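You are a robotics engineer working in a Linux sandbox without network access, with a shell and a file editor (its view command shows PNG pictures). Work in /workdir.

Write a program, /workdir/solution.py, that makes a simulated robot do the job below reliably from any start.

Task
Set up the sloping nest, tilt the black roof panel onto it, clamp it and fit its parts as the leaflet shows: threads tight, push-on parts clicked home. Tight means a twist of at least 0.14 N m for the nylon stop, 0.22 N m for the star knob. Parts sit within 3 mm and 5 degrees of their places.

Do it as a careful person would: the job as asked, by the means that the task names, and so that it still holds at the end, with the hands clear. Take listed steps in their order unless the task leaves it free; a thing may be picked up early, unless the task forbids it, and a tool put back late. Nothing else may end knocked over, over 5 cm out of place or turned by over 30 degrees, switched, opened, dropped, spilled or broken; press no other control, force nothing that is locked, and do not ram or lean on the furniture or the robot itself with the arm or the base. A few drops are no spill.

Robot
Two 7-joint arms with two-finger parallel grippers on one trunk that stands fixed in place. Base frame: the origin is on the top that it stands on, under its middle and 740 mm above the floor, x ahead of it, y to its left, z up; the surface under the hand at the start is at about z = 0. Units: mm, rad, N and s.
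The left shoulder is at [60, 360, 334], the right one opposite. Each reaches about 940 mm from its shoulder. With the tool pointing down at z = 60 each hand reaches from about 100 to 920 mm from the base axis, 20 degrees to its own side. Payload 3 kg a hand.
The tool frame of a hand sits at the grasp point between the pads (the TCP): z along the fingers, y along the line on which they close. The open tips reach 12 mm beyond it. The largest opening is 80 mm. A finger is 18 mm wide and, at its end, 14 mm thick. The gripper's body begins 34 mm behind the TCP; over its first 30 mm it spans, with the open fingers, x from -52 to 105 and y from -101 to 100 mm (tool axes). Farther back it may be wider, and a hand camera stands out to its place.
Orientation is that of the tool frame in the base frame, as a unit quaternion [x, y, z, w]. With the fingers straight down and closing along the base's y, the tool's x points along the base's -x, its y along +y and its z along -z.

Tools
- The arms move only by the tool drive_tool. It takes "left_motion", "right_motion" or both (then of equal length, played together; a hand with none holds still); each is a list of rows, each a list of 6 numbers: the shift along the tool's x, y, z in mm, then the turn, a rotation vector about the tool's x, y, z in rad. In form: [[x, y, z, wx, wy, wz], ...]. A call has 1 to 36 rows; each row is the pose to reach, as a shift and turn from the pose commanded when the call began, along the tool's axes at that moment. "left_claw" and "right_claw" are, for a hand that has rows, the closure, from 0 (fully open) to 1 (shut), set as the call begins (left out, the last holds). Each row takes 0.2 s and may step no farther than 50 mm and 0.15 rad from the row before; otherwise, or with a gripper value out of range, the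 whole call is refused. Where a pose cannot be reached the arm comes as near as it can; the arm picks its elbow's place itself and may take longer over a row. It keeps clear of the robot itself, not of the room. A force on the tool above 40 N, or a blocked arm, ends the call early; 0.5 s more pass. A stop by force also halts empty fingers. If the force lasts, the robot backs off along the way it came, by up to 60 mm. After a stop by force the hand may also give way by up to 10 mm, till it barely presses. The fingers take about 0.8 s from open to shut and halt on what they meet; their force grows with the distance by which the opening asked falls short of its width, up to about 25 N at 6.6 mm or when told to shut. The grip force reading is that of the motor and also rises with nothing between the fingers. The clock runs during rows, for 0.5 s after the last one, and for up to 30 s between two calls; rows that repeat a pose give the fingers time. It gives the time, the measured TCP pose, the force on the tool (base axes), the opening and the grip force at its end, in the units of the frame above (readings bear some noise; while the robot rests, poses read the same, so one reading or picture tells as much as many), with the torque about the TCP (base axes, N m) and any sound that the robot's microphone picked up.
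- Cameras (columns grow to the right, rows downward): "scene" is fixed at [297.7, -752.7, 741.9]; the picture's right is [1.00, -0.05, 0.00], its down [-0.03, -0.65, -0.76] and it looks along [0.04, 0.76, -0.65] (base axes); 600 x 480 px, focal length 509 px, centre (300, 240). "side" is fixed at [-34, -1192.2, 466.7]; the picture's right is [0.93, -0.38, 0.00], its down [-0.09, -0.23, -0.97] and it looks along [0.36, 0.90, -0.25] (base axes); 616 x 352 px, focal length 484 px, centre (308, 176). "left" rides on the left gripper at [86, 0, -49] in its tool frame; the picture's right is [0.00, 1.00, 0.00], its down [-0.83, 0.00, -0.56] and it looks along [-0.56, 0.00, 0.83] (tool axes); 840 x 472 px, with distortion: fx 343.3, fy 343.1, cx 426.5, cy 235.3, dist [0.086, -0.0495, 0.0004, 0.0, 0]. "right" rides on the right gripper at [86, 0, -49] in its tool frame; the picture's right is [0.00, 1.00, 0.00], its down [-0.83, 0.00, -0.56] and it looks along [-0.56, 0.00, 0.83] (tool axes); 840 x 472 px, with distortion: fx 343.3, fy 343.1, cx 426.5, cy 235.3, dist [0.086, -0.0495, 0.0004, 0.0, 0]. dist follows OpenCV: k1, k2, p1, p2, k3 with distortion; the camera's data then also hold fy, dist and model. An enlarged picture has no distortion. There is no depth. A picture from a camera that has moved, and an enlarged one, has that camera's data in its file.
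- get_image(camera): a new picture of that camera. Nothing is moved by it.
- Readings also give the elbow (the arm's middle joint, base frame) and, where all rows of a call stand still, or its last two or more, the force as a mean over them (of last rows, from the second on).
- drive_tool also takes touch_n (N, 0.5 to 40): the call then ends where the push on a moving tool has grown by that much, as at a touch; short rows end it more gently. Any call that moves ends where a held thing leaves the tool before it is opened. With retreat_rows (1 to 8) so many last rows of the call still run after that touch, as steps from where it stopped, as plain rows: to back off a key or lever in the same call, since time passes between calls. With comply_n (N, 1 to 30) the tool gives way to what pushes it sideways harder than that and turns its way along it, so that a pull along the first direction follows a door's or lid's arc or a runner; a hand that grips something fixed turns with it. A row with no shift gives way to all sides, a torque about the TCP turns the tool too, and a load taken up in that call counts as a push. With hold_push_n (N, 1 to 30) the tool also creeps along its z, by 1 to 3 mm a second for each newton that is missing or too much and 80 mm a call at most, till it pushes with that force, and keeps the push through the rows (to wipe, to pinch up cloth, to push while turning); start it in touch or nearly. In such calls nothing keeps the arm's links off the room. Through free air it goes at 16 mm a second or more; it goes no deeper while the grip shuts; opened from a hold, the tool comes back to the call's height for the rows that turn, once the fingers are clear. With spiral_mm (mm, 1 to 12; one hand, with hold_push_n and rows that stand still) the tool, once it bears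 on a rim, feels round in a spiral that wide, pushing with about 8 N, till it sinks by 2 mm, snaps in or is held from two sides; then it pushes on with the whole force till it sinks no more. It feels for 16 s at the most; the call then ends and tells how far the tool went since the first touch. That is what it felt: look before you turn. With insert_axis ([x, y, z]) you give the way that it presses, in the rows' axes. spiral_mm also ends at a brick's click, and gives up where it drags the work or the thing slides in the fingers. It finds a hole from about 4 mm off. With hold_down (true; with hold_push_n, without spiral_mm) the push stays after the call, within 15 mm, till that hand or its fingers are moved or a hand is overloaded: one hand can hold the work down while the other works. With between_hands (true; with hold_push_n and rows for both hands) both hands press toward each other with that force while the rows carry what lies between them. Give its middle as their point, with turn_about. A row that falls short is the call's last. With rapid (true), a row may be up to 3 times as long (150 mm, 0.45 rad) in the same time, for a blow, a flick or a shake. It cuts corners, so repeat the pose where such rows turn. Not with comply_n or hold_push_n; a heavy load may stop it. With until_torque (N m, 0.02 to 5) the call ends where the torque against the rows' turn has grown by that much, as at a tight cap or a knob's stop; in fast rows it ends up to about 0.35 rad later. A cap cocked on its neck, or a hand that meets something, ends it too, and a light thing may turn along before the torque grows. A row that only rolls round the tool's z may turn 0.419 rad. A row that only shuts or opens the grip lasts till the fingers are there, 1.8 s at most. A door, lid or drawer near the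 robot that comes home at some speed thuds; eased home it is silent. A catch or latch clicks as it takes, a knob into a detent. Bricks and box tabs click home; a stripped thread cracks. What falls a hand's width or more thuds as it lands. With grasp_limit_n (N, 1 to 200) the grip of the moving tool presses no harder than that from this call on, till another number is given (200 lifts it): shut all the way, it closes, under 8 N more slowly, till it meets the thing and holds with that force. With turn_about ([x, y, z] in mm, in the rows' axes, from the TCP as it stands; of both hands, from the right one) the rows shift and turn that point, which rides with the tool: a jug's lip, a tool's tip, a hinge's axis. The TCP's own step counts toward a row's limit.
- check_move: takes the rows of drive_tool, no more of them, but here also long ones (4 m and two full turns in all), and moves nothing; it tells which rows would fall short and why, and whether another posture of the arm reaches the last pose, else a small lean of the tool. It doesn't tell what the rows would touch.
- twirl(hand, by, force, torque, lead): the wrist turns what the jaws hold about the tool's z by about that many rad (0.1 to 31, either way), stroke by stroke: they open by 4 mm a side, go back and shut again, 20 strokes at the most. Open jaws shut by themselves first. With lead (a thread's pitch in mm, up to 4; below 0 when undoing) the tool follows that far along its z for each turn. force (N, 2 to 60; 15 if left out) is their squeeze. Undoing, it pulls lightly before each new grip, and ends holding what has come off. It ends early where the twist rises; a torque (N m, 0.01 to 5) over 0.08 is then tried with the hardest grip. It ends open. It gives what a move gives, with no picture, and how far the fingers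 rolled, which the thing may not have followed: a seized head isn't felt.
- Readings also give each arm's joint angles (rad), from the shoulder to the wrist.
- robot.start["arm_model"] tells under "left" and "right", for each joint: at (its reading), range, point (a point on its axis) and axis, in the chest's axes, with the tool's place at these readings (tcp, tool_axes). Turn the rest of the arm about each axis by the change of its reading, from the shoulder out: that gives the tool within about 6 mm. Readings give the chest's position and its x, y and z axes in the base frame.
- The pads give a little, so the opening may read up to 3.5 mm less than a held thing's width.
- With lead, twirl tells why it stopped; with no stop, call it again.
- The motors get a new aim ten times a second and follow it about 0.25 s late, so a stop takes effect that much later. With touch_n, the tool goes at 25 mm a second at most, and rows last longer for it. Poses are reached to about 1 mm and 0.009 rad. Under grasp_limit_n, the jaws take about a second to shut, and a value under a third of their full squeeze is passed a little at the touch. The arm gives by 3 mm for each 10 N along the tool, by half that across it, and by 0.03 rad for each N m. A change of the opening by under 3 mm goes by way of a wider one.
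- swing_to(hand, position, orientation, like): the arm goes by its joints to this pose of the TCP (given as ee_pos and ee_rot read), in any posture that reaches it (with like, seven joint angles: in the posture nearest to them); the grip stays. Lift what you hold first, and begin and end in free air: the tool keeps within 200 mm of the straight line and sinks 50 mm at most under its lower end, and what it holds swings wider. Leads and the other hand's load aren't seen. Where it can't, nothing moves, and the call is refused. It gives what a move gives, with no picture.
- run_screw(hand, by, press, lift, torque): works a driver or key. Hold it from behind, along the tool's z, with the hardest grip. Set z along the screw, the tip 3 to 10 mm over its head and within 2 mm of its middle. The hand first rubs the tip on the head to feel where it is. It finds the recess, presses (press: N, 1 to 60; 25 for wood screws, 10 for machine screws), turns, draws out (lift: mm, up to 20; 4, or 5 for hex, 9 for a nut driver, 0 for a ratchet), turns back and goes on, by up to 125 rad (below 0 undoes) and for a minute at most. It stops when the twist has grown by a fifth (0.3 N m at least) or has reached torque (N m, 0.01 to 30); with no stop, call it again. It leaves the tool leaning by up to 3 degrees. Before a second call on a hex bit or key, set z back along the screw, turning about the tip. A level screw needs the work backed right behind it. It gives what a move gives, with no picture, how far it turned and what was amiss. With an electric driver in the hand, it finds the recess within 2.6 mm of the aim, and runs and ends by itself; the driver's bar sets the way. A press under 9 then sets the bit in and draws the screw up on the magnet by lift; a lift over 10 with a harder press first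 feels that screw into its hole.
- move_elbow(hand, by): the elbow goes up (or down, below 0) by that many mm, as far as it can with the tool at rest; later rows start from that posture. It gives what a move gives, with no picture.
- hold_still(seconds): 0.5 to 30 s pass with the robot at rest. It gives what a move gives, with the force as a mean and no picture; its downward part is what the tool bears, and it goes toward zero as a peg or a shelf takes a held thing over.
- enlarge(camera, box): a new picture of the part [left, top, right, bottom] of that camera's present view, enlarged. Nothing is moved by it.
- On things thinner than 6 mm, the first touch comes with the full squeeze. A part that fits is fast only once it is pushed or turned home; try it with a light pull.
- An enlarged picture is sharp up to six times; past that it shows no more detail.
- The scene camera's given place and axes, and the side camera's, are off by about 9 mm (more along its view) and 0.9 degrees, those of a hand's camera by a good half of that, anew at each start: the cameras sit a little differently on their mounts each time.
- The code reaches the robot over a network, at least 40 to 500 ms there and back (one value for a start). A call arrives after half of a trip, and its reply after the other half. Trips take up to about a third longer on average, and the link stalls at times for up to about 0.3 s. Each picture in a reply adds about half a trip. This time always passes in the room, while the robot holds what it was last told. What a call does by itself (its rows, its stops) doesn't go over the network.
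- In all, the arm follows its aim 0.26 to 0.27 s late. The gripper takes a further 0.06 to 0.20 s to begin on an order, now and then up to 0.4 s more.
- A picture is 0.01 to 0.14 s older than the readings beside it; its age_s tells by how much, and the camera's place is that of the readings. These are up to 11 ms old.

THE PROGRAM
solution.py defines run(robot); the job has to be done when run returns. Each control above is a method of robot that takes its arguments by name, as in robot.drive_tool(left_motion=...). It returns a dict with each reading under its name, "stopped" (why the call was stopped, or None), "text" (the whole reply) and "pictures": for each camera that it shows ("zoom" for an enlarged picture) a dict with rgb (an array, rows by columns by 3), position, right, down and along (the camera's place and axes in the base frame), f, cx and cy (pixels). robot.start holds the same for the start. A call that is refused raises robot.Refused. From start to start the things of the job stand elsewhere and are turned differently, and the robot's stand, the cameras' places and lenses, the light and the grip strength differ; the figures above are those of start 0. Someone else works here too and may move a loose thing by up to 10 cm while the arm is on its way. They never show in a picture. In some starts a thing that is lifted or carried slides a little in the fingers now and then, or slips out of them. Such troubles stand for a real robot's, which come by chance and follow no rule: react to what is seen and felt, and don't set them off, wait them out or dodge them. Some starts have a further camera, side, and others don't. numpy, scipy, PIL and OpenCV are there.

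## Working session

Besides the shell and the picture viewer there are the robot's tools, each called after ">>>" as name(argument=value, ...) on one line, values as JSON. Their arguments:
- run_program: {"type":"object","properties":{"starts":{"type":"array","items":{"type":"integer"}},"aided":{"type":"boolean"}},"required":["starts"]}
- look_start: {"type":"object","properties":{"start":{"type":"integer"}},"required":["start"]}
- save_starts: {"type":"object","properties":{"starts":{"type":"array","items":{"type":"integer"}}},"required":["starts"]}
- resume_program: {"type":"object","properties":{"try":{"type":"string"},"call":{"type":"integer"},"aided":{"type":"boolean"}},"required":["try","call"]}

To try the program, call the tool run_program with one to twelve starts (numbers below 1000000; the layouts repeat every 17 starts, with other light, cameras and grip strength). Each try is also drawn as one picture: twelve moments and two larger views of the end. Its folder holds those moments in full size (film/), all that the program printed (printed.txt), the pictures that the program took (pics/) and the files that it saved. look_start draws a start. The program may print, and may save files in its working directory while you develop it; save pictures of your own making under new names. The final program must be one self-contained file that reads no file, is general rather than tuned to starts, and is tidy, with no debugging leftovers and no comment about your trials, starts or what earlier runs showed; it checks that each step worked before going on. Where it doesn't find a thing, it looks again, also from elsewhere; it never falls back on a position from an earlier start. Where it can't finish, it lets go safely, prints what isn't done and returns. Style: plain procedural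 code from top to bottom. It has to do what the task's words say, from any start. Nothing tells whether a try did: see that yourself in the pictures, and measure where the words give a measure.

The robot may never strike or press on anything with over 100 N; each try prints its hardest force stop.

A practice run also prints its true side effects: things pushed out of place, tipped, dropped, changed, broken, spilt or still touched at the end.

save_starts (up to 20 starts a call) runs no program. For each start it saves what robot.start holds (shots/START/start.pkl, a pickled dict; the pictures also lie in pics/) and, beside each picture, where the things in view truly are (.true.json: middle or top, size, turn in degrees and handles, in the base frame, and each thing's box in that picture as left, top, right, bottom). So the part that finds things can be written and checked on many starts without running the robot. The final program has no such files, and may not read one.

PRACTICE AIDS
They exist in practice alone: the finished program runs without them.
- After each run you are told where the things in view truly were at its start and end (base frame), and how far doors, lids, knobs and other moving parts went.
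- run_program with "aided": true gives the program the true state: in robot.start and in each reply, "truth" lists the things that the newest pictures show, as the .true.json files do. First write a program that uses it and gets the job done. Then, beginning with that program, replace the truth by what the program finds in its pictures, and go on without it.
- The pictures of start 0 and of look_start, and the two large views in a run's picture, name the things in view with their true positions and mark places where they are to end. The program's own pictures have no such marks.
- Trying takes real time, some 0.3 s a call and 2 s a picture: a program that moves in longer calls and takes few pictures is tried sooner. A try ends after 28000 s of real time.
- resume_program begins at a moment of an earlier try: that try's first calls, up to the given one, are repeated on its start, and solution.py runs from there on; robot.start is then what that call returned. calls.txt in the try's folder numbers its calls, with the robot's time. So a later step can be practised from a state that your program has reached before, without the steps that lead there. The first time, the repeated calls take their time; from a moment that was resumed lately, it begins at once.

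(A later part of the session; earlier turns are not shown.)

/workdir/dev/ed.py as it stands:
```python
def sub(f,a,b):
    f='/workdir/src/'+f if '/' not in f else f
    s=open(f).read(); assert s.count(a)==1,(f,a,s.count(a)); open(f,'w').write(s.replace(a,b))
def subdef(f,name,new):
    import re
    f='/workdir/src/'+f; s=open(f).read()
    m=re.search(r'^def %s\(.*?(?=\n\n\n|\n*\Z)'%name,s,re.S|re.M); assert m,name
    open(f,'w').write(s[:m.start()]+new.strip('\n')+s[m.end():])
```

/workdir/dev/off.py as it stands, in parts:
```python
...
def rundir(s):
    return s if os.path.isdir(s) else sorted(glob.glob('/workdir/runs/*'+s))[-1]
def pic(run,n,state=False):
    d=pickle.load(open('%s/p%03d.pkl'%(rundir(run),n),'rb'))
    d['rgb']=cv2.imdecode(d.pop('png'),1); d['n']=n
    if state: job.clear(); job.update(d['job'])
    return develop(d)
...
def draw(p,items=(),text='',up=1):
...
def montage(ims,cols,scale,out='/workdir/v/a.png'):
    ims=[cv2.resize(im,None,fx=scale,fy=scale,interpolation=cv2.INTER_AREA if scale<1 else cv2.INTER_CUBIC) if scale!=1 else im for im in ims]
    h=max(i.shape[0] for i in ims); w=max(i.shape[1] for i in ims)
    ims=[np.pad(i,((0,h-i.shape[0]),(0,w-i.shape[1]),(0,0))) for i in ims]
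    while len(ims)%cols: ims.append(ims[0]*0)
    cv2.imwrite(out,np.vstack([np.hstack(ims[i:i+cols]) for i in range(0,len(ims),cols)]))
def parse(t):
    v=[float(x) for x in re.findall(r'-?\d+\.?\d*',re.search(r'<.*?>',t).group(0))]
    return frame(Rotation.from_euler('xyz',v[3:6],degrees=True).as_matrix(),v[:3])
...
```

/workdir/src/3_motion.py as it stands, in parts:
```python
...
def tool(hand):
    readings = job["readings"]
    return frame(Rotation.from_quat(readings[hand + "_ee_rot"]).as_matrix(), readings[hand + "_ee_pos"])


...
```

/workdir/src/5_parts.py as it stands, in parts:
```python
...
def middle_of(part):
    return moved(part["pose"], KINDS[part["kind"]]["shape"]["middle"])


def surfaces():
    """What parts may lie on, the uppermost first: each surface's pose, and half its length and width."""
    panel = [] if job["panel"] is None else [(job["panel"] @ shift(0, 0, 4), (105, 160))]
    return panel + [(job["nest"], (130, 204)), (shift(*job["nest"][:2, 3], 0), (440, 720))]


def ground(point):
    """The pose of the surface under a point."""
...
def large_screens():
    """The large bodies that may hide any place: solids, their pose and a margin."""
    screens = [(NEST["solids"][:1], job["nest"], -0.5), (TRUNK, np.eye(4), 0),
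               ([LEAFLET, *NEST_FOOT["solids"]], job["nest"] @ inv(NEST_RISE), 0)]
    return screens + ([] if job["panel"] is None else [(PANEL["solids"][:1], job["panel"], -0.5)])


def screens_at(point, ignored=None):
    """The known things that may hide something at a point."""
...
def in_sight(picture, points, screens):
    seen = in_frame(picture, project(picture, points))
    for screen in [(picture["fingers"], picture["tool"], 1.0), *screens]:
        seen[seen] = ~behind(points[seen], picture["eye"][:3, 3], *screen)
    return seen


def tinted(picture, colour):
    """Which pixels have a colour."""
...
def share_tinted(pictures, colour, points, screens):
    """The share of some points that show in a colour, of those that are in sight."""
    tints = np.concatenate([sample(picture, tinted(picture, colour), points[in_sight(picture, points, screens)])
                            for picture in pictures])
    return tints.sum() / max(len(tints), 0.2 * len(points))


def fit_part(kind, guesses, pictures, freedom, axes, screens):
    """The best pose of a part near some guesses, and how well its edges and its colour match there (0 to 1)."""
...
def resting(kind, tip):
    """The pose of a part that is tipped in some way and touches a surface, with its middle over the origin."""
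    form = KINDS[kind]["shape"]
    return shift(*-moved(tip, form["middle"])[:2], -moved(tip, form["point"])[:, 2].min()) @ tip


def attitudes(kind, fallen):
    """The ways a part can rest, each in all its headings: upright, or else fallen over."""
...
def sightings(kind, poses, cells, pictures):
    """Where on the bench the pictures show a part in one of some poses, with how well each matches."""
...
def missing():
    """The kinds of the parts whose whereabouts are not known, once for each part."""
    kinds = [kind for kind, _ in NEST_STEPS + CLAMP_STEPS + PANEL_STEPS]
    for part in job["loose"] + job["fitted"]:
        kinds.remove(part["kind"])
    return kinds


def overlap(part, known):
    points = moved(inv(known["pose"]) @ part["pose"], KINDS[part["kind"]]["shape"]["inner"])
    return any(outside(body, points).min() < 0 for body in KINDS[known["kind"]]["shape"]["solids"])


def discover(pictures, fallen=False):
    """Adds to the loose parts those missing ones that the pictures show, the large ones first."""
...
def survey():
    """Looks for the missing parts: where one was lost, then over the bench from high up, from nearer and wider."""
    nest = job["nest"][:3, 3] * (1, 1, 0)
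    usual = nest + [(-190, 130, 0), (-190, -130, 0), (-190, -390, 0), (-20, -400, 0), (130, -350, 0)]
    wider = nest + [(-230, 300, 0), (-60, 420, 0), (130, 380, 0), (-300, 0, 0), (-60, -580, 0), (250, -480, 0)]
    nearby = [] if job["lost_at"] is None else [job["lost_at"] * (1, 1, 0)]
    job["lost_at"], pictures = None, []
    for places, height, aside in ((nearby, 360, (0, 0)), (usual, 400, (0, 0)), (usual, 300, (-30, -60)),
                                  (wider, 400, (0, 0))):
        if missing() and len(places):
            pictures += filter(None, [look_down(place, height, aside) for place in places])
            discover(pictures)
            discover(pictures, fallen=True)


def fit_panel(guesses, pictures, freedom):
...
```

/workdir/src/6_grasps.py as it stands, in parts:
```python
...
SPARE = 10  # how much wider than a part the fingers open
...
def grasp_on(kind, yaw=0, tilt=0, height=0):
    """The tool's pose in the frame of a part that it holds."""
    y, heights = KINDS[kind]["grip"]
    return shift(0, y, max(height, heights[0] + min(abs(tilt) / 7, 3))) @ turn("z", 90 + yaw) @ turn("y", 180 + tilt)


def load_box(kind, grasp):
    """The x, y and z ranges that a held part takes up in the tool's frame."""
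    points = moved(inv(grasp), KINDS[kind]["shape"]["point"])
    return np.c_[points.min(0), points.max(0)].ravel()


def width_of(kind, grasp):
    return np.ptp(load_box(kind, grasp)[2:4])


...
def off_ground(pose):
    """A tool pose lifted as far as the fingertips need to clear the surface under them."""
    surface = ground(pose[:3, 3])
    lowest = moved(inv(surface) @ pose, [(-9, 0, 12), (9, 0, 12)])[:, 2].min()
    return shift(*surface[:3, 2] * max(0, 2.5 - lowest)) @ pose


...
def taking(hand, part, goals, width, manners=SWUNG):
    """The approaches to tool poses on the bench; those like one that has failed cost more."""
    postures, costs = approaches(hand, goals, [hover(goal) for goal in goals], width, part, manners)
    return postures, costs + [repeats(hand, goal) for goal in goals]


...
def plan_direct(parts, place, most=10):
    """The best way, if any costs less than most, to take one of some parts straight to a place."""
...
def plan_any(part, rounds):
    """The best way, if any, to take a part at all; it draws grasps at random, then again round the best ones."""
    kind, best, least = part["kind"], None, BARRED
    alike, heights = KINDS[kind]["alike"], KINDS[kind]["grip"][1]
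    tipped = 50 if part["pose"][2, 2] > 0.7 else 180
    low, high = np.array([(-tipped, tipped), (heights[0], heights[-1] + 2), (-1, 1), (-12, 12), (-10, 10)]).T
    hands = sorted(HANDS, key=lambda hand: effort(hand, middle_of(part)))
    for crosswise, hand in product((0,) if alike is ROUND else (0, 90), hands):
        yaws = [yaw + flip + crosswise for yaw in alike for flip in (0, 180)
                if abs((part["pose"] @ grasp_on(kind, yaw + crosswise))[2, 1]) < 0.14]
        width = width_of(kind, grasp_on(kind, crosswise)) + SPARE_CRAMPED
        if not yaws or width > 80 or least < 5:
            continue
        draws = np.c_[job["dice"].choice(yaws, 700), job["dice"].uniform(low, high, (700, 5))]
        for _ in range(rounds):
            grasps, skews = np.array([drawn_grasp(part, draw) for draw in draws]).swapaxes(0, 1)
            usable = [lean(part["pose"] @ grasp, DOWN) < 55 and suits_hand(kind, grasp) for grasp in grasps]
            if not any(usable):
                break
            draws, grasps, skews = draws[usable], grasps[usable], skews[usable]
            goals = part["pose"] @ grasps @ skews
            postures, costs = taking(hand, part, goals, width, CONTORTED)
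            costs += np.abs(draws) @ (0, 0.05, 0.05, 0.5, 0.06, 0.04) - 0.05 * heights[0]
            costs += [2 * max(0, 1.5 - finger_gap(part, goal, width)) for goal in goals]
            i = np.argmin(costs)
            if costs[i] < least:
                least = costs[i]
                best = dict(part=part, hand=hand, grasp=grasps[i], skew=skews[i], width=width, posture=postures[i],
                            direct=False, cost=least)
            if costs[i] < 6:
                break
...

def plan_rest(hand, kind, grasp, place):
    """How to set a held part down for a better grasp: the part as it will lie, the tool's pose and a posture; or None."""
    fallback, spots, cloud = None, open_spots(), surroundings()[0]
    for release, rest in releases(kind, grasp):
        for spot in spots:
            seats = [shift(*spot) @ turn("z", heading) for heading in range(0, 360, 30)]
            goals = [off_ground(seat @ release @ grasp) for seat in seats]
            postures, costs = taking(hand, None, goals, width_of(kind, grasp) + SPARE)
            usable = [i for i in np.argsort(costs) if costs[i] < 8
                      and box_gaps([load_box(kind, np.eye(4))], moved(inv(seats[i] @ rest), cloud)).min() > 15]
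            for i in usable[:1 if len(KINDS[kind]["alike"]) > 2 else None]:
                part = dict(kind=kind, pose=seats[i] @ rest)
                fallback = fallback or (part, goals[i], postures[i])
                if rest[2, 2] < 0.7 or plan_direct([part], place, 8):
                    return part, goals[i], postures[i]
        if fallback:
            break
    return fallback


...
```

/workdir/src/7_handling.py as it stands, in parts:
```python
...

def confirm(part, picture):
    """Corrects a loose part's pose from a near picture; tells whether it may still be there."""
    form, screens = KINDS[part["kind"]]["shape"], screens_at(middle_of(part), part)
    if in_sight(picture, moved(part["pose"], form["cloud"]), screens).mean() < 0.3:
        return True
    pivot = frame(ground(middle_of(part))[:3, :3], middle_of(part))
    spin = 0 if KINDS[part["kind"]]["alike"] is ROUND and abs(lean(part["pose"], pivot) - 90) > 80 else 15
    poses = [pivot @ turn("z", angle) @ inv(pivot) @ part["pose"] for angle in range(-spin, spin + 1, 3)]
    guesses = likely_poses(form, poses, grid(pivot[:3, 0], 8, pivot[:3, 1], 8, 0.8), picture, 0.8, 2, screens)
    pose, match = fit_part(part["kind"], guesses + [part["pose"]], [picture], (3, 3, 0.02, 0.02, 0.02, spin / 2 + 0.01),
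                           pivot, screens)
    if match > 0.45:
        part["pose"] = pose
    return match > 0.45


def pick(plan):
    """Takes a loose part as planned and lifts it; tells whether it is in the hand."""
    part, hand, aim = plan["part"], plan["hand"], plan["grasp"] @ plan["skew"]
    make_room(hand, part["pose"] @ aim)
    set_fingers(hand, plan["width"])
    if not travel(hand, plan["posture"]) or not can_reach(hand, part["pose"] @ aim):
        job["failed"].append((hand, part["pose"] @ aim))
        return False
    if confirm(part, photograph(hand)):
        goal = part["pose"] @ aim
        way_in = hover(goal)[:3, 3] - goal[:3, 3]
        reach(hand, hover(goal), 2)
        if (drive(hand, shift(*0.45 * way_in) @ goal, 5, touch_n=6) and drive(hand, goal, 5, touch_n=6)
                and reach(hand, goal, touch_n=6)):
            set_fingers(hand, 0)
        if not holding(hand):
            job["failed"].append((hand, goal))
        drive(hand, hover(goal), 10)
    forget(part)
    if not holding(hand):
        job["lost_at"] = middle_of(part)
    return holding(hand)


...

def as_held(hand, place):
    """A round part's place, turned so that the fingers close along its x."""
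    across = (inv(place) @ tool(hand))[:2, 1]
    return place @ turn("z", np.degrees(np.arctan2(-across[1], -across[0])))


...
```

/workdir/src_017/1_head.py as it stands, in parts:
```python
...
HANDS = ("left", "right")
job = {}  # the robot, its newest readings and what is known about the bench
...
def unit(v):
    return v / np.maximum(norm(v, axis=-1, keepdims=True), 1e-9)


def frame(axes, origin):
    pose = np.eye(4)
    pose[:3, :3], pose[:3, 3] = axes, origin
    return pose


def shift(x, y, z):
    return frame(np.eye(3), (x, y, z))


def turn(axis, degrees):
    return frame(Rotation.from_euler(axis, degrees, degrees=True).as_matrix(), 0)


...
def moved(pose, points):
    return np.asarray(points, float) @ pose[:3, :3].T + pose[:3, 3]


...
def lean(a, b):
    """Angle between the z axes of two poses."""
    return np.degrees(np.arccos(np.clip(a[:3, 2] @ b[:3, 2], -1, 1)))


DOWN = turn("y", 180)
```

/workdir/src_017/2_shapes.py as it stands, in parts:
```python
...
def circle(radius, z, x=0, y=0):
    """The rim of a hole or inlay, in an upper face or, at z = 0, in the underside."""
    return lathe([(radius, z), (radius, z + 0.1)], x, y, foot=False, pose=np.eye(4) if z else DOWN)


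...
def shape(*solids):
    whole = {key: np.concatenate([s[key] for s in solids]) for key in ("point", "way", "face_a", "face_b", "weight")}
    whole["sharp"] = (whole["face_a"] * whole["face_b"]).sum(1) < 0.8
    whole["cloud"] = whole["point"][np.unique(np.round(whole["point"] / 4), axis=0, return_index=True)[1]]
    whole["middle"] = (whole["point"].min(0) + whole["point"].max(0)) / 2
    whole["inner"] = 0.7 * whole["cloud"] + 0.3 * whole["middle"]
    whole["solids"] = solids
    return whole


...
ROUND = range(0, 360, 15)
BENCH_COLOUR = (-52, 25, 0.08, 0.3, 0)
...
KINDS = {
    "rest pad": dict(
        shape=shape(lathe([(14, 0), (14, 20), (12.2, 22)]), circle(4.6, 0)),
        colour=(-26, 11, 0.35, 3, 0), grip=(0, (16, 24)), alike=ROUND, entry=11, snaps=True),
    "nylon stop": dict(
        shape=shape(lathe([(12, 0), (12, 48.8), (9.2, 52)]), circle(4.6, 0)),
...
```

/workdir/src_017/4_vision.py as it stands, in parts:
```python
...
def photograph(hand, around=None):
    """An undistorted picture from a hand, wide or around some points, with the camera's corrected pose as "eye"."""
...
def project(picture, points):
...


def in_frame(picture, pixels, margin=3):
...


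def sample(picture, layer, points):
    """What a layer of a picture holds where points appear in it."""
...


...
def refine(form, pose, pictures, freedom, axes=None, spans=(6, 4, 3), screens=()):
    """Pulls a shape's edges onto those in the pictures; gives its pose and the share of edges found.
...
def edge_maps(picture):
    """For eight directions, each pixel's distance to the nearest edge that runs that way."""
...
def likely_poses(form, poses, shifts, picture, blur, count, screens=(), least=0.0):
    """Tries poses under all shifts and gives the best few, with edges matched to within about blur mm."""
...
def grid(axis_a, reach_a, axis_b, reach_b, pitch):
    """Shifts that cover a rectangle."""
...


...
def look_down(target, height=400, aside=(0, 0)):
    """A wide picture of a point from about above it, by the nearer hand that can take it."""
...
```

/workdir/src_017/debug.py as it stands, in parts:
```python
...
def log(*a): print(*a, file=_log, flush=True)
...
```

```bash
cd /workdir; cat > /tmp/e3.py <<'EOF'
exec(open('/workdir/dev/ed.py').read())
sub('6_grasps.py','''    tipped = 50 if part["pose"][2, 2] > 0.7 else 180
''','''    surface = ground(middle_of(part))
    least_tilt = max(0, lean(part["pose"], surface) - 50)
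    tipped, tilt_cost = (180, 0.15) if least_tilt else (50, 0.05)
''')
sub('6_grasps.py','''if abs((part["pose"] @ grasp_on(kind, yaw + crosswise))[2, 1]) < 0.14]''','''if abs((inv(surface) @ part["pose"] @ grasp_on(kind, yaw + crosswise))[2, 1]) < 0.14]''')
sub('6_grasps.py','''costs += np.abs(draws) @ (0, 0.05, 0.05, 0.5, 0.06, 0.04) - 0.05 * heights[0]''','''costs += (np.abs(draws) - (0, least_tilt, heights[0], 0, 0, 0)) @ (0, tilt_cost, 0.05, 0.5, 0.06, 0.04)''')
sub('6_grasps.py','''def load_box(kind, grasp):''','''def yaw_of(grasp):
    return np.degrees(np.arctan2(-grasp[1, 1], -grasp[0, 1]))


def load_box(kind, grasp):''')
sub('6_grasps.py','''def plan_rest(''','''def can_right(part, grasp):
    """Whether a hand could take a fallen part by the same sides, but nearer its top, so as to turn it up."""
    tilt = lean(part["pose"], np.eye(4)) - 48
    goals = [off_ground(part["pose"] @ grasp_on(part["kind"], yaw_of(grasp) + flip, side * tilt))
             for flip, side in product((0, 180), (-1, 1))]
    return any(taking(hand, None, goals, width_of(part["kind"], grasp) + SPARE)[1].min() < 6 for hand in HANDS)


def plan_rest(''')
sub('6_grasps.py','''if rest[2, 2] < 0.7 or plan_direct([part], place, 8):''','''if plan_direct([part], place, 8) if rest[2, 2] > 0.7 else can_right(part, grasp):''')
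subdef('7_handling.py','as_held','''
def as_held(hand, place):
    """A round part's place, turned so that the fingers close along its x."""
    return place @ turn("z", yaw_of(inv(place) @ tool(hand)))
''')
EOF
python /tmp/e3.py
export OMP_NUM_THREADS=1 OPENBLAS_NUM_THREADS=1; (timeout 570 python dev/t15.py 1 0 > /tmp/a.txt 2>&1 &  timeout 570 python dev/t15.py 2 1 > /tmp/b.txt 2>&1; wait); cat /tmp/a.txt; echo; cat /tmp/b.txt | grep -v "^[^>]*>[^>]* ok"
```

```text
pad [224, 299, 180, 0]: R-170w34(12)>180/180 R-136w34(5)>90/101 R-84w34(9)>90/90 R-55w34(6)>0/30 R-0w38(4) ok 43s
pad [213, 283, 0, 89]: R-82w34(11)>90/90 R-37w34(3)>0/0 R-0w38(4) ok 17s
stop [130, 148, 180, 0]: L-136w30(3)>90/105 R-90w30(10)>90/90 R-40w30(5)>0/0 R-0w34(3) ok 34s
stop [97, 84, 0, 89]: R-97w30(12)>90/90 R-39w30(3)>0/0 R-0w34(3) ok 23s
bar [181, -18, 180, 0]: R-149w28(6)>180/180 R-126w28(4)>90/90 R-36w28(2)>0/15 R-15w32(5) ok 17s
bar [192, -57, 0, 89]: L81w60(11)>0/30 R-0w32(4) ok 7s
bar [184, -38, 0, -89]: L-63w60(6)>0/30 R-0w32(4) ok 8s
bar [218, 8, 89, 0]: R-105w28(17)>90/90 R-36w28(3)>0/15 R-15w32(5) ok 10s
bar [198, 20, -89, 0]: R-103w28(15)>90/90 R-39w28(3)>0/15 R-15w32(4) ok 12s
knob [243, -102, 180, 0]: L-126w37(4)>90/95 R-72w37(7)>90/90 L-40w37(2)>0/0 L-0w41(3) ok 17s
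knob [231, -145, 0, 89]: L-40w41(3)>0/0 L-0w41(3) ok 8s
knob [201, -123, 0, 69]: L-39w41(6)>0/0 L-0w41(3) ok 7s
buffer [283, -31, 180, 0]: R-132w22(5)>90/105 L-75w22(8)>90/90 R-38w22(3)>0/0 R-0w26(4) ok 39s
buffer [337, -30, 0, 89]: L-52w22(6)>0/15 R-0w26(4) ok 14s
slider [323, -105, 180, 0]: R-132w22(5)>90/95 L-39w22(3)>0/0 L-0w26(5) ok 12s
slider [257, -87, 0, 89]: L-40w50(5)>0/0 R-15w26(4) ok 8s
slider [307, -157, 0, -89]: R-56w50(6)>0/14 L-0w26(5) ok 10s
slider [301, -112, 89, 0]: L-51w22(5)>0/15 L-0w26(5) ok 6s
slider [347, -97, -89, 0]: L-39w22(2)>0/0 L-0w26(5) ok 6s
spout [415, -39, 180, 0]: R147w25(6)>90/90 R-39w25(4)>0/9 R-15w29(5) ok 27s
spout [393, -39, 0, 89]:NOPICK 27s
motor [515, -122, 180, 0]: R-129w50(4)>90/90 R-41w50(4)>0/15 R-0w54(4) ok 9s
motor [449, -151, 0, 89]:NOPICK 1s
motor [490, -30, 0, -89]:NOPICK 1s
motor [518, -75, 89, 0]: R-113w50(20)>90/90 L-39w50(2)>0/0 R-0w54(5) ok 11s
motor [432, -125, -89, 0]: R-50w50(8)>0/15 R-15w54(5) ok 7s
box [487, -185, 180, 0]: R-135w62(5)>90/100 L-41w62(3)>0/15 R-0w44(4) ok 9s
box [432, -200, 0, 89]: R-57w62(5)>0/30 R-0w44(4) ok 5s
box [429, -255, 0, -89]: R-39w62(2)>0/15 R-0w44(4) ok 4s
box [402, -208, 89, 0]: R-38w40(3)>0/15 R-0w44(4) ok 4s
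box [455, -226, -89, 0]: R-36w40(2)>0/0 R-0w44(4) ok 4s

pad [271, 64, 180, 0]: R-132w34(5)>90/101 L-51w34(5)>0/15 R-0w38(4) ok 18s
stop [269, -55, 180, 0]: R-139w30(4)>90/105 L-39w30(4)>0/0 R-0w34(3) ok 24s
bar [186, -160, 180, 0]: L-142w28(5)>180/180 R-129w28(3)>90/90 R-36w28(3)>0/15 R-0w32(4) ok 14s
knob [235, -254, 180, 0]: L-132w37(5)>90/101 R-39w37(3)>0/0 R-0w41(4) ok 8s
knob [308, -255, 0, 89]: L-70w41(8)>90/90 R-39w41(3)>0/0 R-0w41(4) ok 17s
buffer [413, -296, 180, 0]: R-137w22(6)>90/105 L-39w22(3)>0/0 R-0w26(4) ok 26s
slider [333, -346, 180, 0]: R-133w22(4)>90/95 R-36w22(3)>0/0 R-0w26(4) ok 6s
spout [334, -189, 180, 0]: R-132w25(4)>90/102 L-38w25(4)>0/0 R-0w29(4) ok 24s
motor [484, -238, 180, 0]: R-133w50(10)>90/90 R-36w50(3)>0/0 R-0w54(4) ok 9s
motor [646, -224, 0, 89]:NOPICK 1s
motor [608, -254, 0, -89]:NOPICK 1s
motor [548, -211, -89, 0]:NOPICK 14s
box [536, -395, 180, 0]: R-133w40(3)>90/96 R-36w40(2)>0/0 R-0w44(4) ok 6s
```

```bash
cd /workdir; grep -h "PIC" runs/017_start116/log.txt | grep -n survey | tr '\n' ';'; echo; grep -h "PIC" runs/017_start1/log.txt | grep survey | tr '\n' ';'; cat > dev/t16.py <<'EOF'
"""match values of the first survey"""
exec(open('/workdir/dev/off.py').read().split("if __name__")[0])
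import time
for run in sys.argv[1:]:
    L=[int(l.split()[2]) for l in open(rundir(run)+'/log.txt') if 'PIC' in l and 'build/survey' in l]
    ps=[pic(run,n,True) for n in L[:5]]; job['loose']=[]; t=time.time()
    discover(ps)
    print(run,len(L),'%.0fs'%(time.time()-t),missing(),' '.join('%s%s %.2f'%(p['kind'].split()[-1][:3],'' if p['pose'][2,2]>0.9 else '(FALLEN)',p['match']) for p in job['loose']),flush=True)
EOF
export OMP_NUM_THREADS=1 OPENBLAS_NUM_THREADS=1; (python dev/t16.py 017_start1 017_start7 017_start106 017_start107 & python dev/t16.py 017_start111 017_start112 017_start114 017_start116; wait)
```

```text
15:56 PIC 15 build/survey/look_down/look;16:59 PIC 16 build/survey/look_down/look;17:62 PIC 17 build/survey/look_down/look;18:68 PIC 18 build/survey/look_down/look;19:71 PIC 19 build/survey/look_down/look;30:154 PIC 30 fit/survey/look_down/look;32:177 PIC 32 fit/survey/look_down/look;63:509 PIC 63 fit/survey/look_down/look;65:516 PIC 65 fit/survey/look_down/look;67:523 PIC 67 fit/survey/look_down/look;69:530 PIC 69 fit/survey/look_down/look;85:666 PIC 85 fit/survey/look_down/look;
56 PIC 15 build/survey/look_down/look;59 PIC 16 build/survey/look_down/look;62 PIC 17 build/survey/look_down/look;68 PIC 18 build/survey/look_down/look;71 PIC 19 build/survey/look_down/look;84 PIC 21 fit/survey/look_down/look;348 PIC 49 fit/survey/look_down/look;355 PIC 51 fit/survey/look_down/look;017_start1 5 19s [] mot 0.64 box 0.85 kno 0.75 kno 0.72 pad 0.77 pad 0.75 pad 0.74 pad 0.73 sto 0.70 sto 0.64 bar 0.77 bar 0.72 spo 0.66 spo 0.61 sli 0.66 sli 0.63 buf 0.86 buf 0.79
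017_start111 5 21s [] mot 0.65 box 0.80 kno 0.76 kno 0.74 pad 0.85 pad 0.79 pad 0.77 pad 0.75 sto 0.81 sto 0.77 bar 0.84 bar 0.82 spo 0.67 spo 0.57 buf 0.85 buf 0.84 sli 0.66 sli 0.61
017_start7 5 20s [] mot 0.68 box 0.80 kno 0.76 kno 0.74 pad 0.84 pad 0.83 pad 0.80 pad 0.74 sto 0.79 sto 0.73 bar 0.86 bar 0.77 spo 0.61 spo 0.60 sli 0.71 sli 0.64 buf 0.83 buf 0.81
017_start112 5 20s [] mot 0.63 box 0.89 kno 0.79 kno 0.77 pad 0.76 pad 0.75 pad 0.73 pad 0.71 sto 0.76 sto 0.72 bar 0.85 bar 0.85 spo 0.59 spo 0.58 buf 0.83 buf 0.81 sli 0.65 sli 0.63
017_start114 5 18s [] mot 0.69 box 0.79 kno 0.75 kno 0.73 pad 0.79 pad 0.79 pad 0.78 pad 0.69 sto 0.75 sto 0.69 bar 0.78 bar 0.73 spo 0.49 spo 0.42 buf 0.82 buf 0.81 sli 0.68 sli 0.61
017_start106 5 20s [] mot 0.65 box 0.80 kno 0.79 kno 0.77 pad 0.77 pad 0.73 pad 0.72 pad 0.71 sto 0.74 sto 0.73 bar 0.78 bar 0.77 spo 0.60 spo 0.60 sli 0.71 sli 0.69 buf 0.86 buf 0.78
017_start116 5 20s [] mot 0.60 box 0.88 kno 0.76 kno 0.75 pad 0.81 pad 0.79 pad 0.76 pad 0.76 sto 0.74 sto 0.72 bar 0.80 bar 0.79 spo 0.58 spo 0.54 buf 0.84 buf 0.76 sli 0.63 sli 0.62
017_start107 5 19s [] mot 0.62 box 0.88 kno 0.76 kno 0.75 pad 0.83 pad 0.83 pad 0.80 pad 0.78 sto 0.79 sto 0.76 bar 0.81 bar 0.76 spo 0.55 spo 0.48 sli 0.66 sli 0.62 buf 0.81 buf 0.72
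```

```bash
cd /workdir; cat > dev/t17.py <<'EOF'
"""upright and fallen hypotheses in a later survey picture"""
exec(open('/workdir/dev/off.py').read().split("if __name__")[0])
import time
ims=[]
for a in sys.argv[1:]:
    run,n=a.split(':'); p=pic(run,int(n),True)
    cells = grid((1, 0, 0), 440, (0, 1, 0), 720, 3) + job["nest"][:3, 3] * (1, 1, 0)
    for kind in set(missing()):
        t=time.time(); f=[]
        for poses in attitudes(kind,False)+attitudes(kind,True):
            s=[x for x in sightings(kind,poses,cells,[p]) if not any(overlap(x,k) for k in job['loose'])]
            if s: f.append(max(s,key=lambda x:x['match']))
        print(a,kind,'%.0fs'%(time.time()-t),' | '.join('%.2f %s %.0f'%(x['match'],middle_of(x)[:2].round(),lean(x['pose'],np.eye(4))) for x in f))
        if f:
            b=max(f,key=lambda x:x['match']); u,v=project(p,middle_of(b)).astype(int)
            im=draw(p,[(KINDS[kind]['shape'],b['pose'])],up=3); im=np.pad(im,((150,150),(150,150),(0,0))); ims.append(im[3*v:3*v+300,3*u:3*u+300])
montage(ims,5,1)
EOF
python dev/t17.py 017_start116:{63,65,67,69,85,30} 017_start1:{49,51,21}
```

```text
017_start116:63 rail buffer 0s 0.40 [379. -94.] 0 | 0.37 [380. -94.] 180 | 0.80 [374. -89.] 90
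017_start116:65 rail buffer 1s 0.40 [382. -95.] 0 | 0.44 [382. -95.] 180 | 0.74 [374. -89.] 90
017_start116:67 rail buffer 1s 0.39 [382. -95.] 0 | 0.47 [383. -95.] 180 | 0.70 [374. -89.] 90
017_start116:69 rail buffer 1s 0.36 [382. -95.] 0 | 0.41 [383. -95.] 180 | 0.72 [374. -89.] 90
017_start116:85 rail slider 10s 0.71 [ 303. -163.] 0 | 0.67 [ 304. -163.] 180 | 0.49 [ 299. -152.] 90 | 0.49 [ 299. -152.] 90 | 0.58 [ 311. -159.] 90 | 0.58 [ 311. -159.] 90
017_start116:30 rest pad 0s 0.78 [220. 410.] 0 | 0.75 [220. 410.] 180
017_start1:49 clamp bar 3s 0.42 [165.  18.] 0 | 0.41 [165.  18.] 180 | 0.75 [169.  19.] 90 | 0.75 [169.  19.] 90 | 0.61 [177.   6.] 90 | 0.64 [165.  26.] 90
017_start1:51 clamp bar 3s 0.38 [172.  21.] 0 | 0.37 [172.  21.] 180 | 0.87 [169.  19.] 90 | 0.87 [169.  19.] 90 | 0.64 [166.  25.] 90 | 0.71 [166.  25.] 90
017_start1:21 rest pad 1s 0.73 [200. 127.] 0 | 0.77 [200. 128.] 180
```

View /workdir/v/a.png

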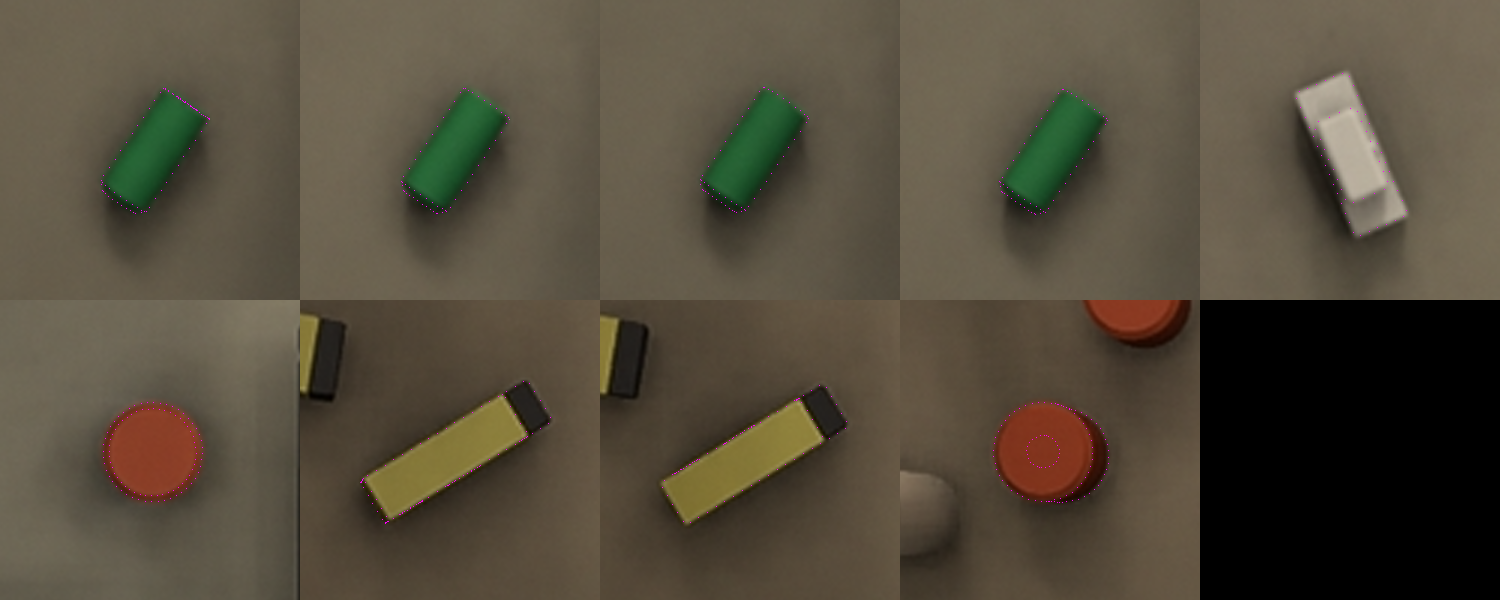

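```bash
cd /workdir; cat > /tmp/e4.py <<'EOF'
exec(open('/workdir/dev/ed.py').read())
subdef('5_parts.py','sightings','''
def promising(kind, middles, picture, on_bench):
    """At which points a picture has a part's colour, edges all round and, if so expected, the bench near by."""
    size = KINDS[kind]["shape"]["size"]
    maps, scale = edge_maps(picture), picture["f"] / (picture["eye"][2, 3] - middles[:, 2].mean())
    hopeful = ((np.maximum(maps[:4], maps[4:]).min(0) < min(size, 20) * scale)
               & (cv2.blur(tinted(picture, KINDS[kind]["colour"]), (15, 15)) > 0.35))
    if on_bench:
        hopeful &= cv2.blur(tinted(picture, BENCH_COLOUR), (int(3 * size * scale),) * 2) > 0.2
    return sample(picture, hopeful, middles) & in_frame(picture, project(picture, middles))


def sightings(kind, poses, surface, extent, pictures):
    """Where on a surface the pictures show a part in one of some poses, with how well each matches."""
    form, (x, y, z), on_bench = KINDS[kind]["shape"], surface[:3, :3].T, surface[2, 3] == 0
    rise = z * moved(poses[0], form["middle"])[2]
    middles = surface[:3, 3] + grid(x, extent[0], y, extent[1], 3) + rise
    hopes = np.array([promising(kind, middles, picture, on_bench) for picture in pictures])
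    middles, hopes = middles[hopes.any(0)], hopes[:, hopes.any(0)]
    steepness = np.array([unit(picture["eye"][:3, 3] - middles)[:, 2] * in_sight(picture, middles, large_screens())
                          * in_frame(picture, project(picture, middles), 15) for picture in pictures])
    chosen = np.flatnonzero(hopes[steepness.argmax(0), np.arange(len(middles))] & steepness.any(0))
    tiles = np.floor(middles[chosen] / 48) @ (1000, 1, 0)
    found = []
    for tile in np.unique(tiles):
        i = chosen[tiles == tile]
        centre = i[len(i) // 2]
        views = [pictures[k] for k in np.argsort(-steepness[:, centre])[:3] if steepness[k, centre] > 0]
        guesses = likely_poses(form, frame(surface[:3, :3], middles[centre] - rise) @ poses,
                               middles[i] - middles[centre], views[0], 2.5, 4, large_screens()[:1], least=0.45)
        if guesses:
            screens = screens_at(middles[centre])
            guesses = likely_poses(form, guesses, grid(x, 4, y, 4, 0.8), views[0], 1, 3, screens)
            pose, match = fit_part(kind, guesses, views, (5, 5, 0.02, 0.02, 0.02, 10), surface, screens)
            if match > 0.35:
                around = circle(form["size"] + 10, 0)["corners"] + moved(pose, form["middle"])
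                trust = min(1.0, share_tinted(views, BENCH_COLOUR, around, screens) / 0.65) if on_bench else 0.8
                shown = max(in_sight(view, moved(pose, form["cloud"]), screens).mean() for view in views)
                found.append(dict(kind=kind, pose=pose, match=match * shown * trust))
    return found
''')
sub('2_shapes.py','''    whole["inner"] =''','''    whole["size"] = norm(whole["cloud"] - whole["middle"], axis=1).max()
    whole["inner"] =''')
subdef('5_parts.py','discover','''
def discover(pictures, strays):
    """Adds to the loose parts those missing ones that the pictures show, the large ones first.

    Without strays it takes only those that plainly stand upright on the bench.
    """
    for kind in sorted(set(missing()), key=lambda kind: (-np.ptp(KINDS[kind]["shape"]["cloud"][:, 0]), kind)):
        cases = product(attitudes(kind), surfaces()) if strays else [(attitudes(kind)[0], surfaces()[-1])]
        found = [part for poses, surface in cases for part in sightings(kind, poses, *surface, pictures)
                 if part["match"] > (0.38 if strays else 0.52)]
        for part in sorted(found, key=lambda part: -part["match"] - 0.08 * (part["pose"][2, 2] > 0.99)):
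            if kind in missing() and not any(overlap(part, known) for known in job["loose"] + job["fitted"]):
                job["loose"].append(part)
''')
subdef('5_parts.py','attitudes','''
def attitudes(kind):
    """The ways a part can rest, upright first, each in all its headings."""
    alike, tips = KINDS[kind]["alike"], [np.eye(4), turn("x", 180), turn("y", 90)]
    if len(alike) <= 2:
        tips += [turn("y", -90), turn("x", 90), turn("x", -90)]
    if kind == "star knob":
        tips += [turn("y", 69)]
    return [[turn("z", heading) @ resting(kind, tip)
             for heading in range(0, 360 // len(alike) if abs(tip[2, 2]) > 0.99 else 360, 5 if kind == "motor" else 10)]
            for tip in tips]
''')
sub('5_parts.py','''            pictures += filter(None, [look_down(place, height, aside) for place in places])
            discover(pictures)
            discover(pictures, fallen=True)
''','''            pictures += filter(None, [look_down(place, height, aside) for place in places])
            if pictures:
                discover(pictures, strays=False)
                discover(pictures, strays=True)
''')
subdef('7_handling.py','confirm','''
def confirm(part, picture):
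    """A loose part's pose as a near picture shows it, perhaps end for end; None if it is no longer there."""
    kind, screens = part["kind"], screens_at(middle_of(part), part)
    form = KINDS[kind]["shape"]
    if in_sight(picture, moved(part["pose"], form["cloud"]), screens).mean() < 0.3:
        return part["pose"]
    pivot = frame(ground(middle_of(part))[:3, :3], middle_of(part))
    spin = 0 if KINDS[kind]["alike"] is ROUND and abs(lean(part["pose"], pivot) - 90) > 80 else 15
    freedom = (3, 3, 0.02, 0.02, 0.02, spin / 2 + 0.01)
    poses = [pivot @ turn("z", angle) @ inv(pivot) @ part["pose"] for angle in range(-spin, spin + 1, 3)]
    guesses = likely_poses(form, poses, grid(pivot[:3, 0], 8, pivot[:3, 1], 8, 0.8), picture, 0.8, 2, screens)
    pose, match = fit_part(kind, guesses + [part["pose"]], [picture], freedom, pivot, screens)
    reverse, reverse_match = fit_part(kind, [pose @ shift(0, 0, 2 * form["middle"][2]) @ DOWN], [picture], freedom,
                                      pivot, screens)
    log('   confirm', kind, round(match, 2), round(reverse_match, 2))
    if max(match, reverse_match) < 0.45:
        return None
    return reverse if reverse_match > match + 0.08 else pose
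''')
sub('7_handling.py','''    if confirm(part, photograph(hand)):
        goal = part["pose"] @ aim
''','''    pose = confirm(part, photograph(hand))
    if pose is not None:
        planned, part["pose"], goal = part["pose"], pose, pose @ aim
        if lean(planned, pose) > 90:
            return False
''')
EOF
python /tmp/e4.py; sed -i 's/attitudes(kind,True)/attitudes(kind)[1:]/' dev/t15.py; sed -i 's/    discover(ps)/    discover(ps,False); m=missing(); t1=time.time()-t; discover(ps,True); print("%.0fs"%t1,m,end=" ")/' dev/t16.py
cat > dev/t18.py <<'EOF'
"""confirm: upright against reversed"""
exec(open('/workdir/dev/off.py').read().split("if __name__")[0])
out={}
def log(_,kind,a,b): out.setdefault(kind,[]).append((round(b-a,2),a,tag))
for run in sys.argv[1:]:
    for l in open(rundir(run)+'/log.txt'):
        if '= plan_' in l and '{{' in l: kind=re.search(r'{{(.*?) <',l).group(1); pose=parse(l)
        if 'PIC' in l and l.strip().endswith('pick'):
            n=int(l.split()[2]); p=pic(run,n,True); part=min(job['loose'],key=lambda q:norm(q['pose'][:3,3]-pose[:3,3]))
            tag=run.split('start')[1]+':%d'%n+('' if part['pose'][2,2]>0.9 else 'L'); confirm(part,p)
for k,v in out.items():
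    v.sort(reverse=True); print(k,len(v),'min match %.2f'%min(a for _,a,_ in v),'median diff',v[len(v)//2][0],' '.join('%+.2f/%.2f(%s)'%x for x in v[:8]))
EOF
export OMP_NUM_THREADS=1 OPENBLAS_NUM_THREADS=1; (python dev/t16.py 017_start1 017_start107 017_start114 017_start116 & python dev/t18.py 017_start{1,7,106,107,111,112,114,116}; wait)
```

```text
23s [] 017_start1 5 23s [] mot 0.64 box 0.85 kno 0.75 kno 0.72 pad 0.77 pad 0.75 pad 0.74 pad 0.73 sto 0.70 sto 0.64 bar 0.77 bar 0.72 spo 0.66 spo 0.61 buf 0.86 buf 0.79 sli 0.66 sli 0.63
rest pad 48 min match 0.65 median diff -0.25 -0.05/0.77(7:23) -0.06/0.74(106:29) -0.07/0.78(106:26) -0.08/0.87(114:26) -0.11/0.96(7:35) -0.12/0.92(7:30) -0.12/0.70(114:31) -0.13/0.94(1:28)
nylon stop 18 min match 0.45 median diff -0.28 -0.15/0.83(114:44) -0.16/0.85(114:41) -0.17/0.90(111:37) -0.22/0.78(112:37) -0.22/0.61(7:42) -0.25/0.82(111:34) -0.25/0.45(1:38) -0.26/0.85(107:32)
clamp bar 37 min match 0.39 median diff -0.16 +0.05/0.83(1:65L) +0.03/0.75(1:61L) +0.02/0.77(1:57L) +0.02/0.76(1:77L) +0.02/0.72(1:71L) +0.01/0.79(1:63L) +0.01/0.76(1:81L) +0.01/0.71(1:79L)
star knob 15 min match 0.71 median diff -0.59 -0.47/0.78(106:53) -0.48/0.73(112:52) -0.52/0.80(7:58) -0.53/0.77(111:50) -0.53/0.74(114:63) -0.55/0.71(106:50) -0.57/0.76(107:52) -0.59/0.73(116:54)
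rail buffer 22 min match 0.12 median diff -0.25 +0.03/0.12(116:68) -0.03/0.18(116:64) -0.12/0.86(114:74) -0.13/0.21(116:66) -0.14/0.94(106:61) -0.14/0.87(7:74) -0.15/0.84(114:71) -0.17/0.79(116:79L)
rail slider 16 min match 0.63 median diff -0.39 -0.22/0.67(116:86) -0.26/0.63(7:80) -0.29/0.66(116:89) -0.30/0.65(7:77) -0.34/0.65(114:80) -0.37/0.64(112:66) -0.39/0.68(107:71) -0.39/0.67(114:77)
drain spout 17 min match 0.00 median diff -0.57 +0.00/0.00(106:72) -0.32/0.87(106:74) -0.47/0.63(114:86) -0.52/0.76(114:83) -0.55/0.69(107:77) -0.56/0.81(116:95) -0.57/0.80(7:83) -0.57/0.80(112:72)
motor 9 min match 0.59 median diff -0.22 -0.20/0.59(107:80) -0.21/0.64(114:91) -0.21/0.63(7:89) -0.21/0.62(111:78) -0.22/0.60(116:98) -0.26/0.65(111:80) -0.27/0.78(114:89) -0.32/0.75(106:82)
control box 7 min match 0.66 median diff -0.17 -0.10/0.66(114:94) -0.14/0.69(116:101) -0.15/0.68(111:83) -0.17/0.82(106:85) -0.21/0.82(7:92) -0.21/0.81(112:81) -0.23/0.78(107:83)
23s ['drain spout'] 017_start107 5 24s [] mot 0.62 box 0.88 kno 0.76 kno 0.75 pad 0.83 pad 0.83 pad 0.80 pad 0.78 sto 0.79 sto 0.76 bar 0.81 bar 0.76 spo 0.55 buf 0.81 buf 0.72 sli 0.62 sli 0.62 spo 0.48
20s ['drain spout', 'drain spout'] 017_start114 5 21s [] mot 0.69 box 0.79 kno 0.75 kno 0.73 pad 0.79 pad 0.79 pad 0.78 pad 0.69 sto 0.75 sto 0.69 bar 0.78 bar 0.73 buf 0.82 buf 0.81 sli 0.68 sli 0.61 spo 0.49 spo 0.42
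24s [] 017_start116 5 24s [] mot 0.61 box 0.88 kno 0.76 kno 0.75 pad 0.81 pad 0.79 pad 0.76 pad 0.76 sto 0.74 sto 0.72 bar 0.80 bar 0.79 spo 0.58 spo 0.54 buf 0.84 buf 0.76 sli 0.63 sli 0.62
```

```bash
cd /workdir; cat > /tmp/t.py <<'EOF'
exec(open('/workdir/dev/off.py').read().split("if __name__")[0])
def log(*a): print(*a)
ims=[]
for run,n in (('017_start1',38),('017_start7',42),('017_start1',65),('017_start1',47)):
    p=pic(run,n,True); part=min(job['loose'],key=lambda q:norm(middle_of(q)-(p['tool']@shift(0,0,70))[:3,3]))
    pose=confirm(part,p); pose=part['pose'] if pose is None else pose
    form=KINDS[part['kind']]['shape']; sc=screens_at(middle_of(part),part)
    print(refine(form,pose,[p],(1,1,.02,.02,.02,.01),screens=sc)[1],share_tinted([p],KINDS[part['kind']]['colour'],moved(pose,form['inner']),sc))
    ims.append(draw(p,[(form,pose)]))
montage(ims,2,0.9)
EOF
python /tmp/t.py
```

```text
   confirm nylon stop 0.45 0.2
0.6861554523467679 0.26712328
   confirm nylon stop 0.61 0.39
0.8135200078873369 0.30821916
   confirm clamp bar 0.83 0.88
0.8026395332211327 1.0
   confirm rail buffer 0.42 0.46
0.4222048242163848 0.74
```

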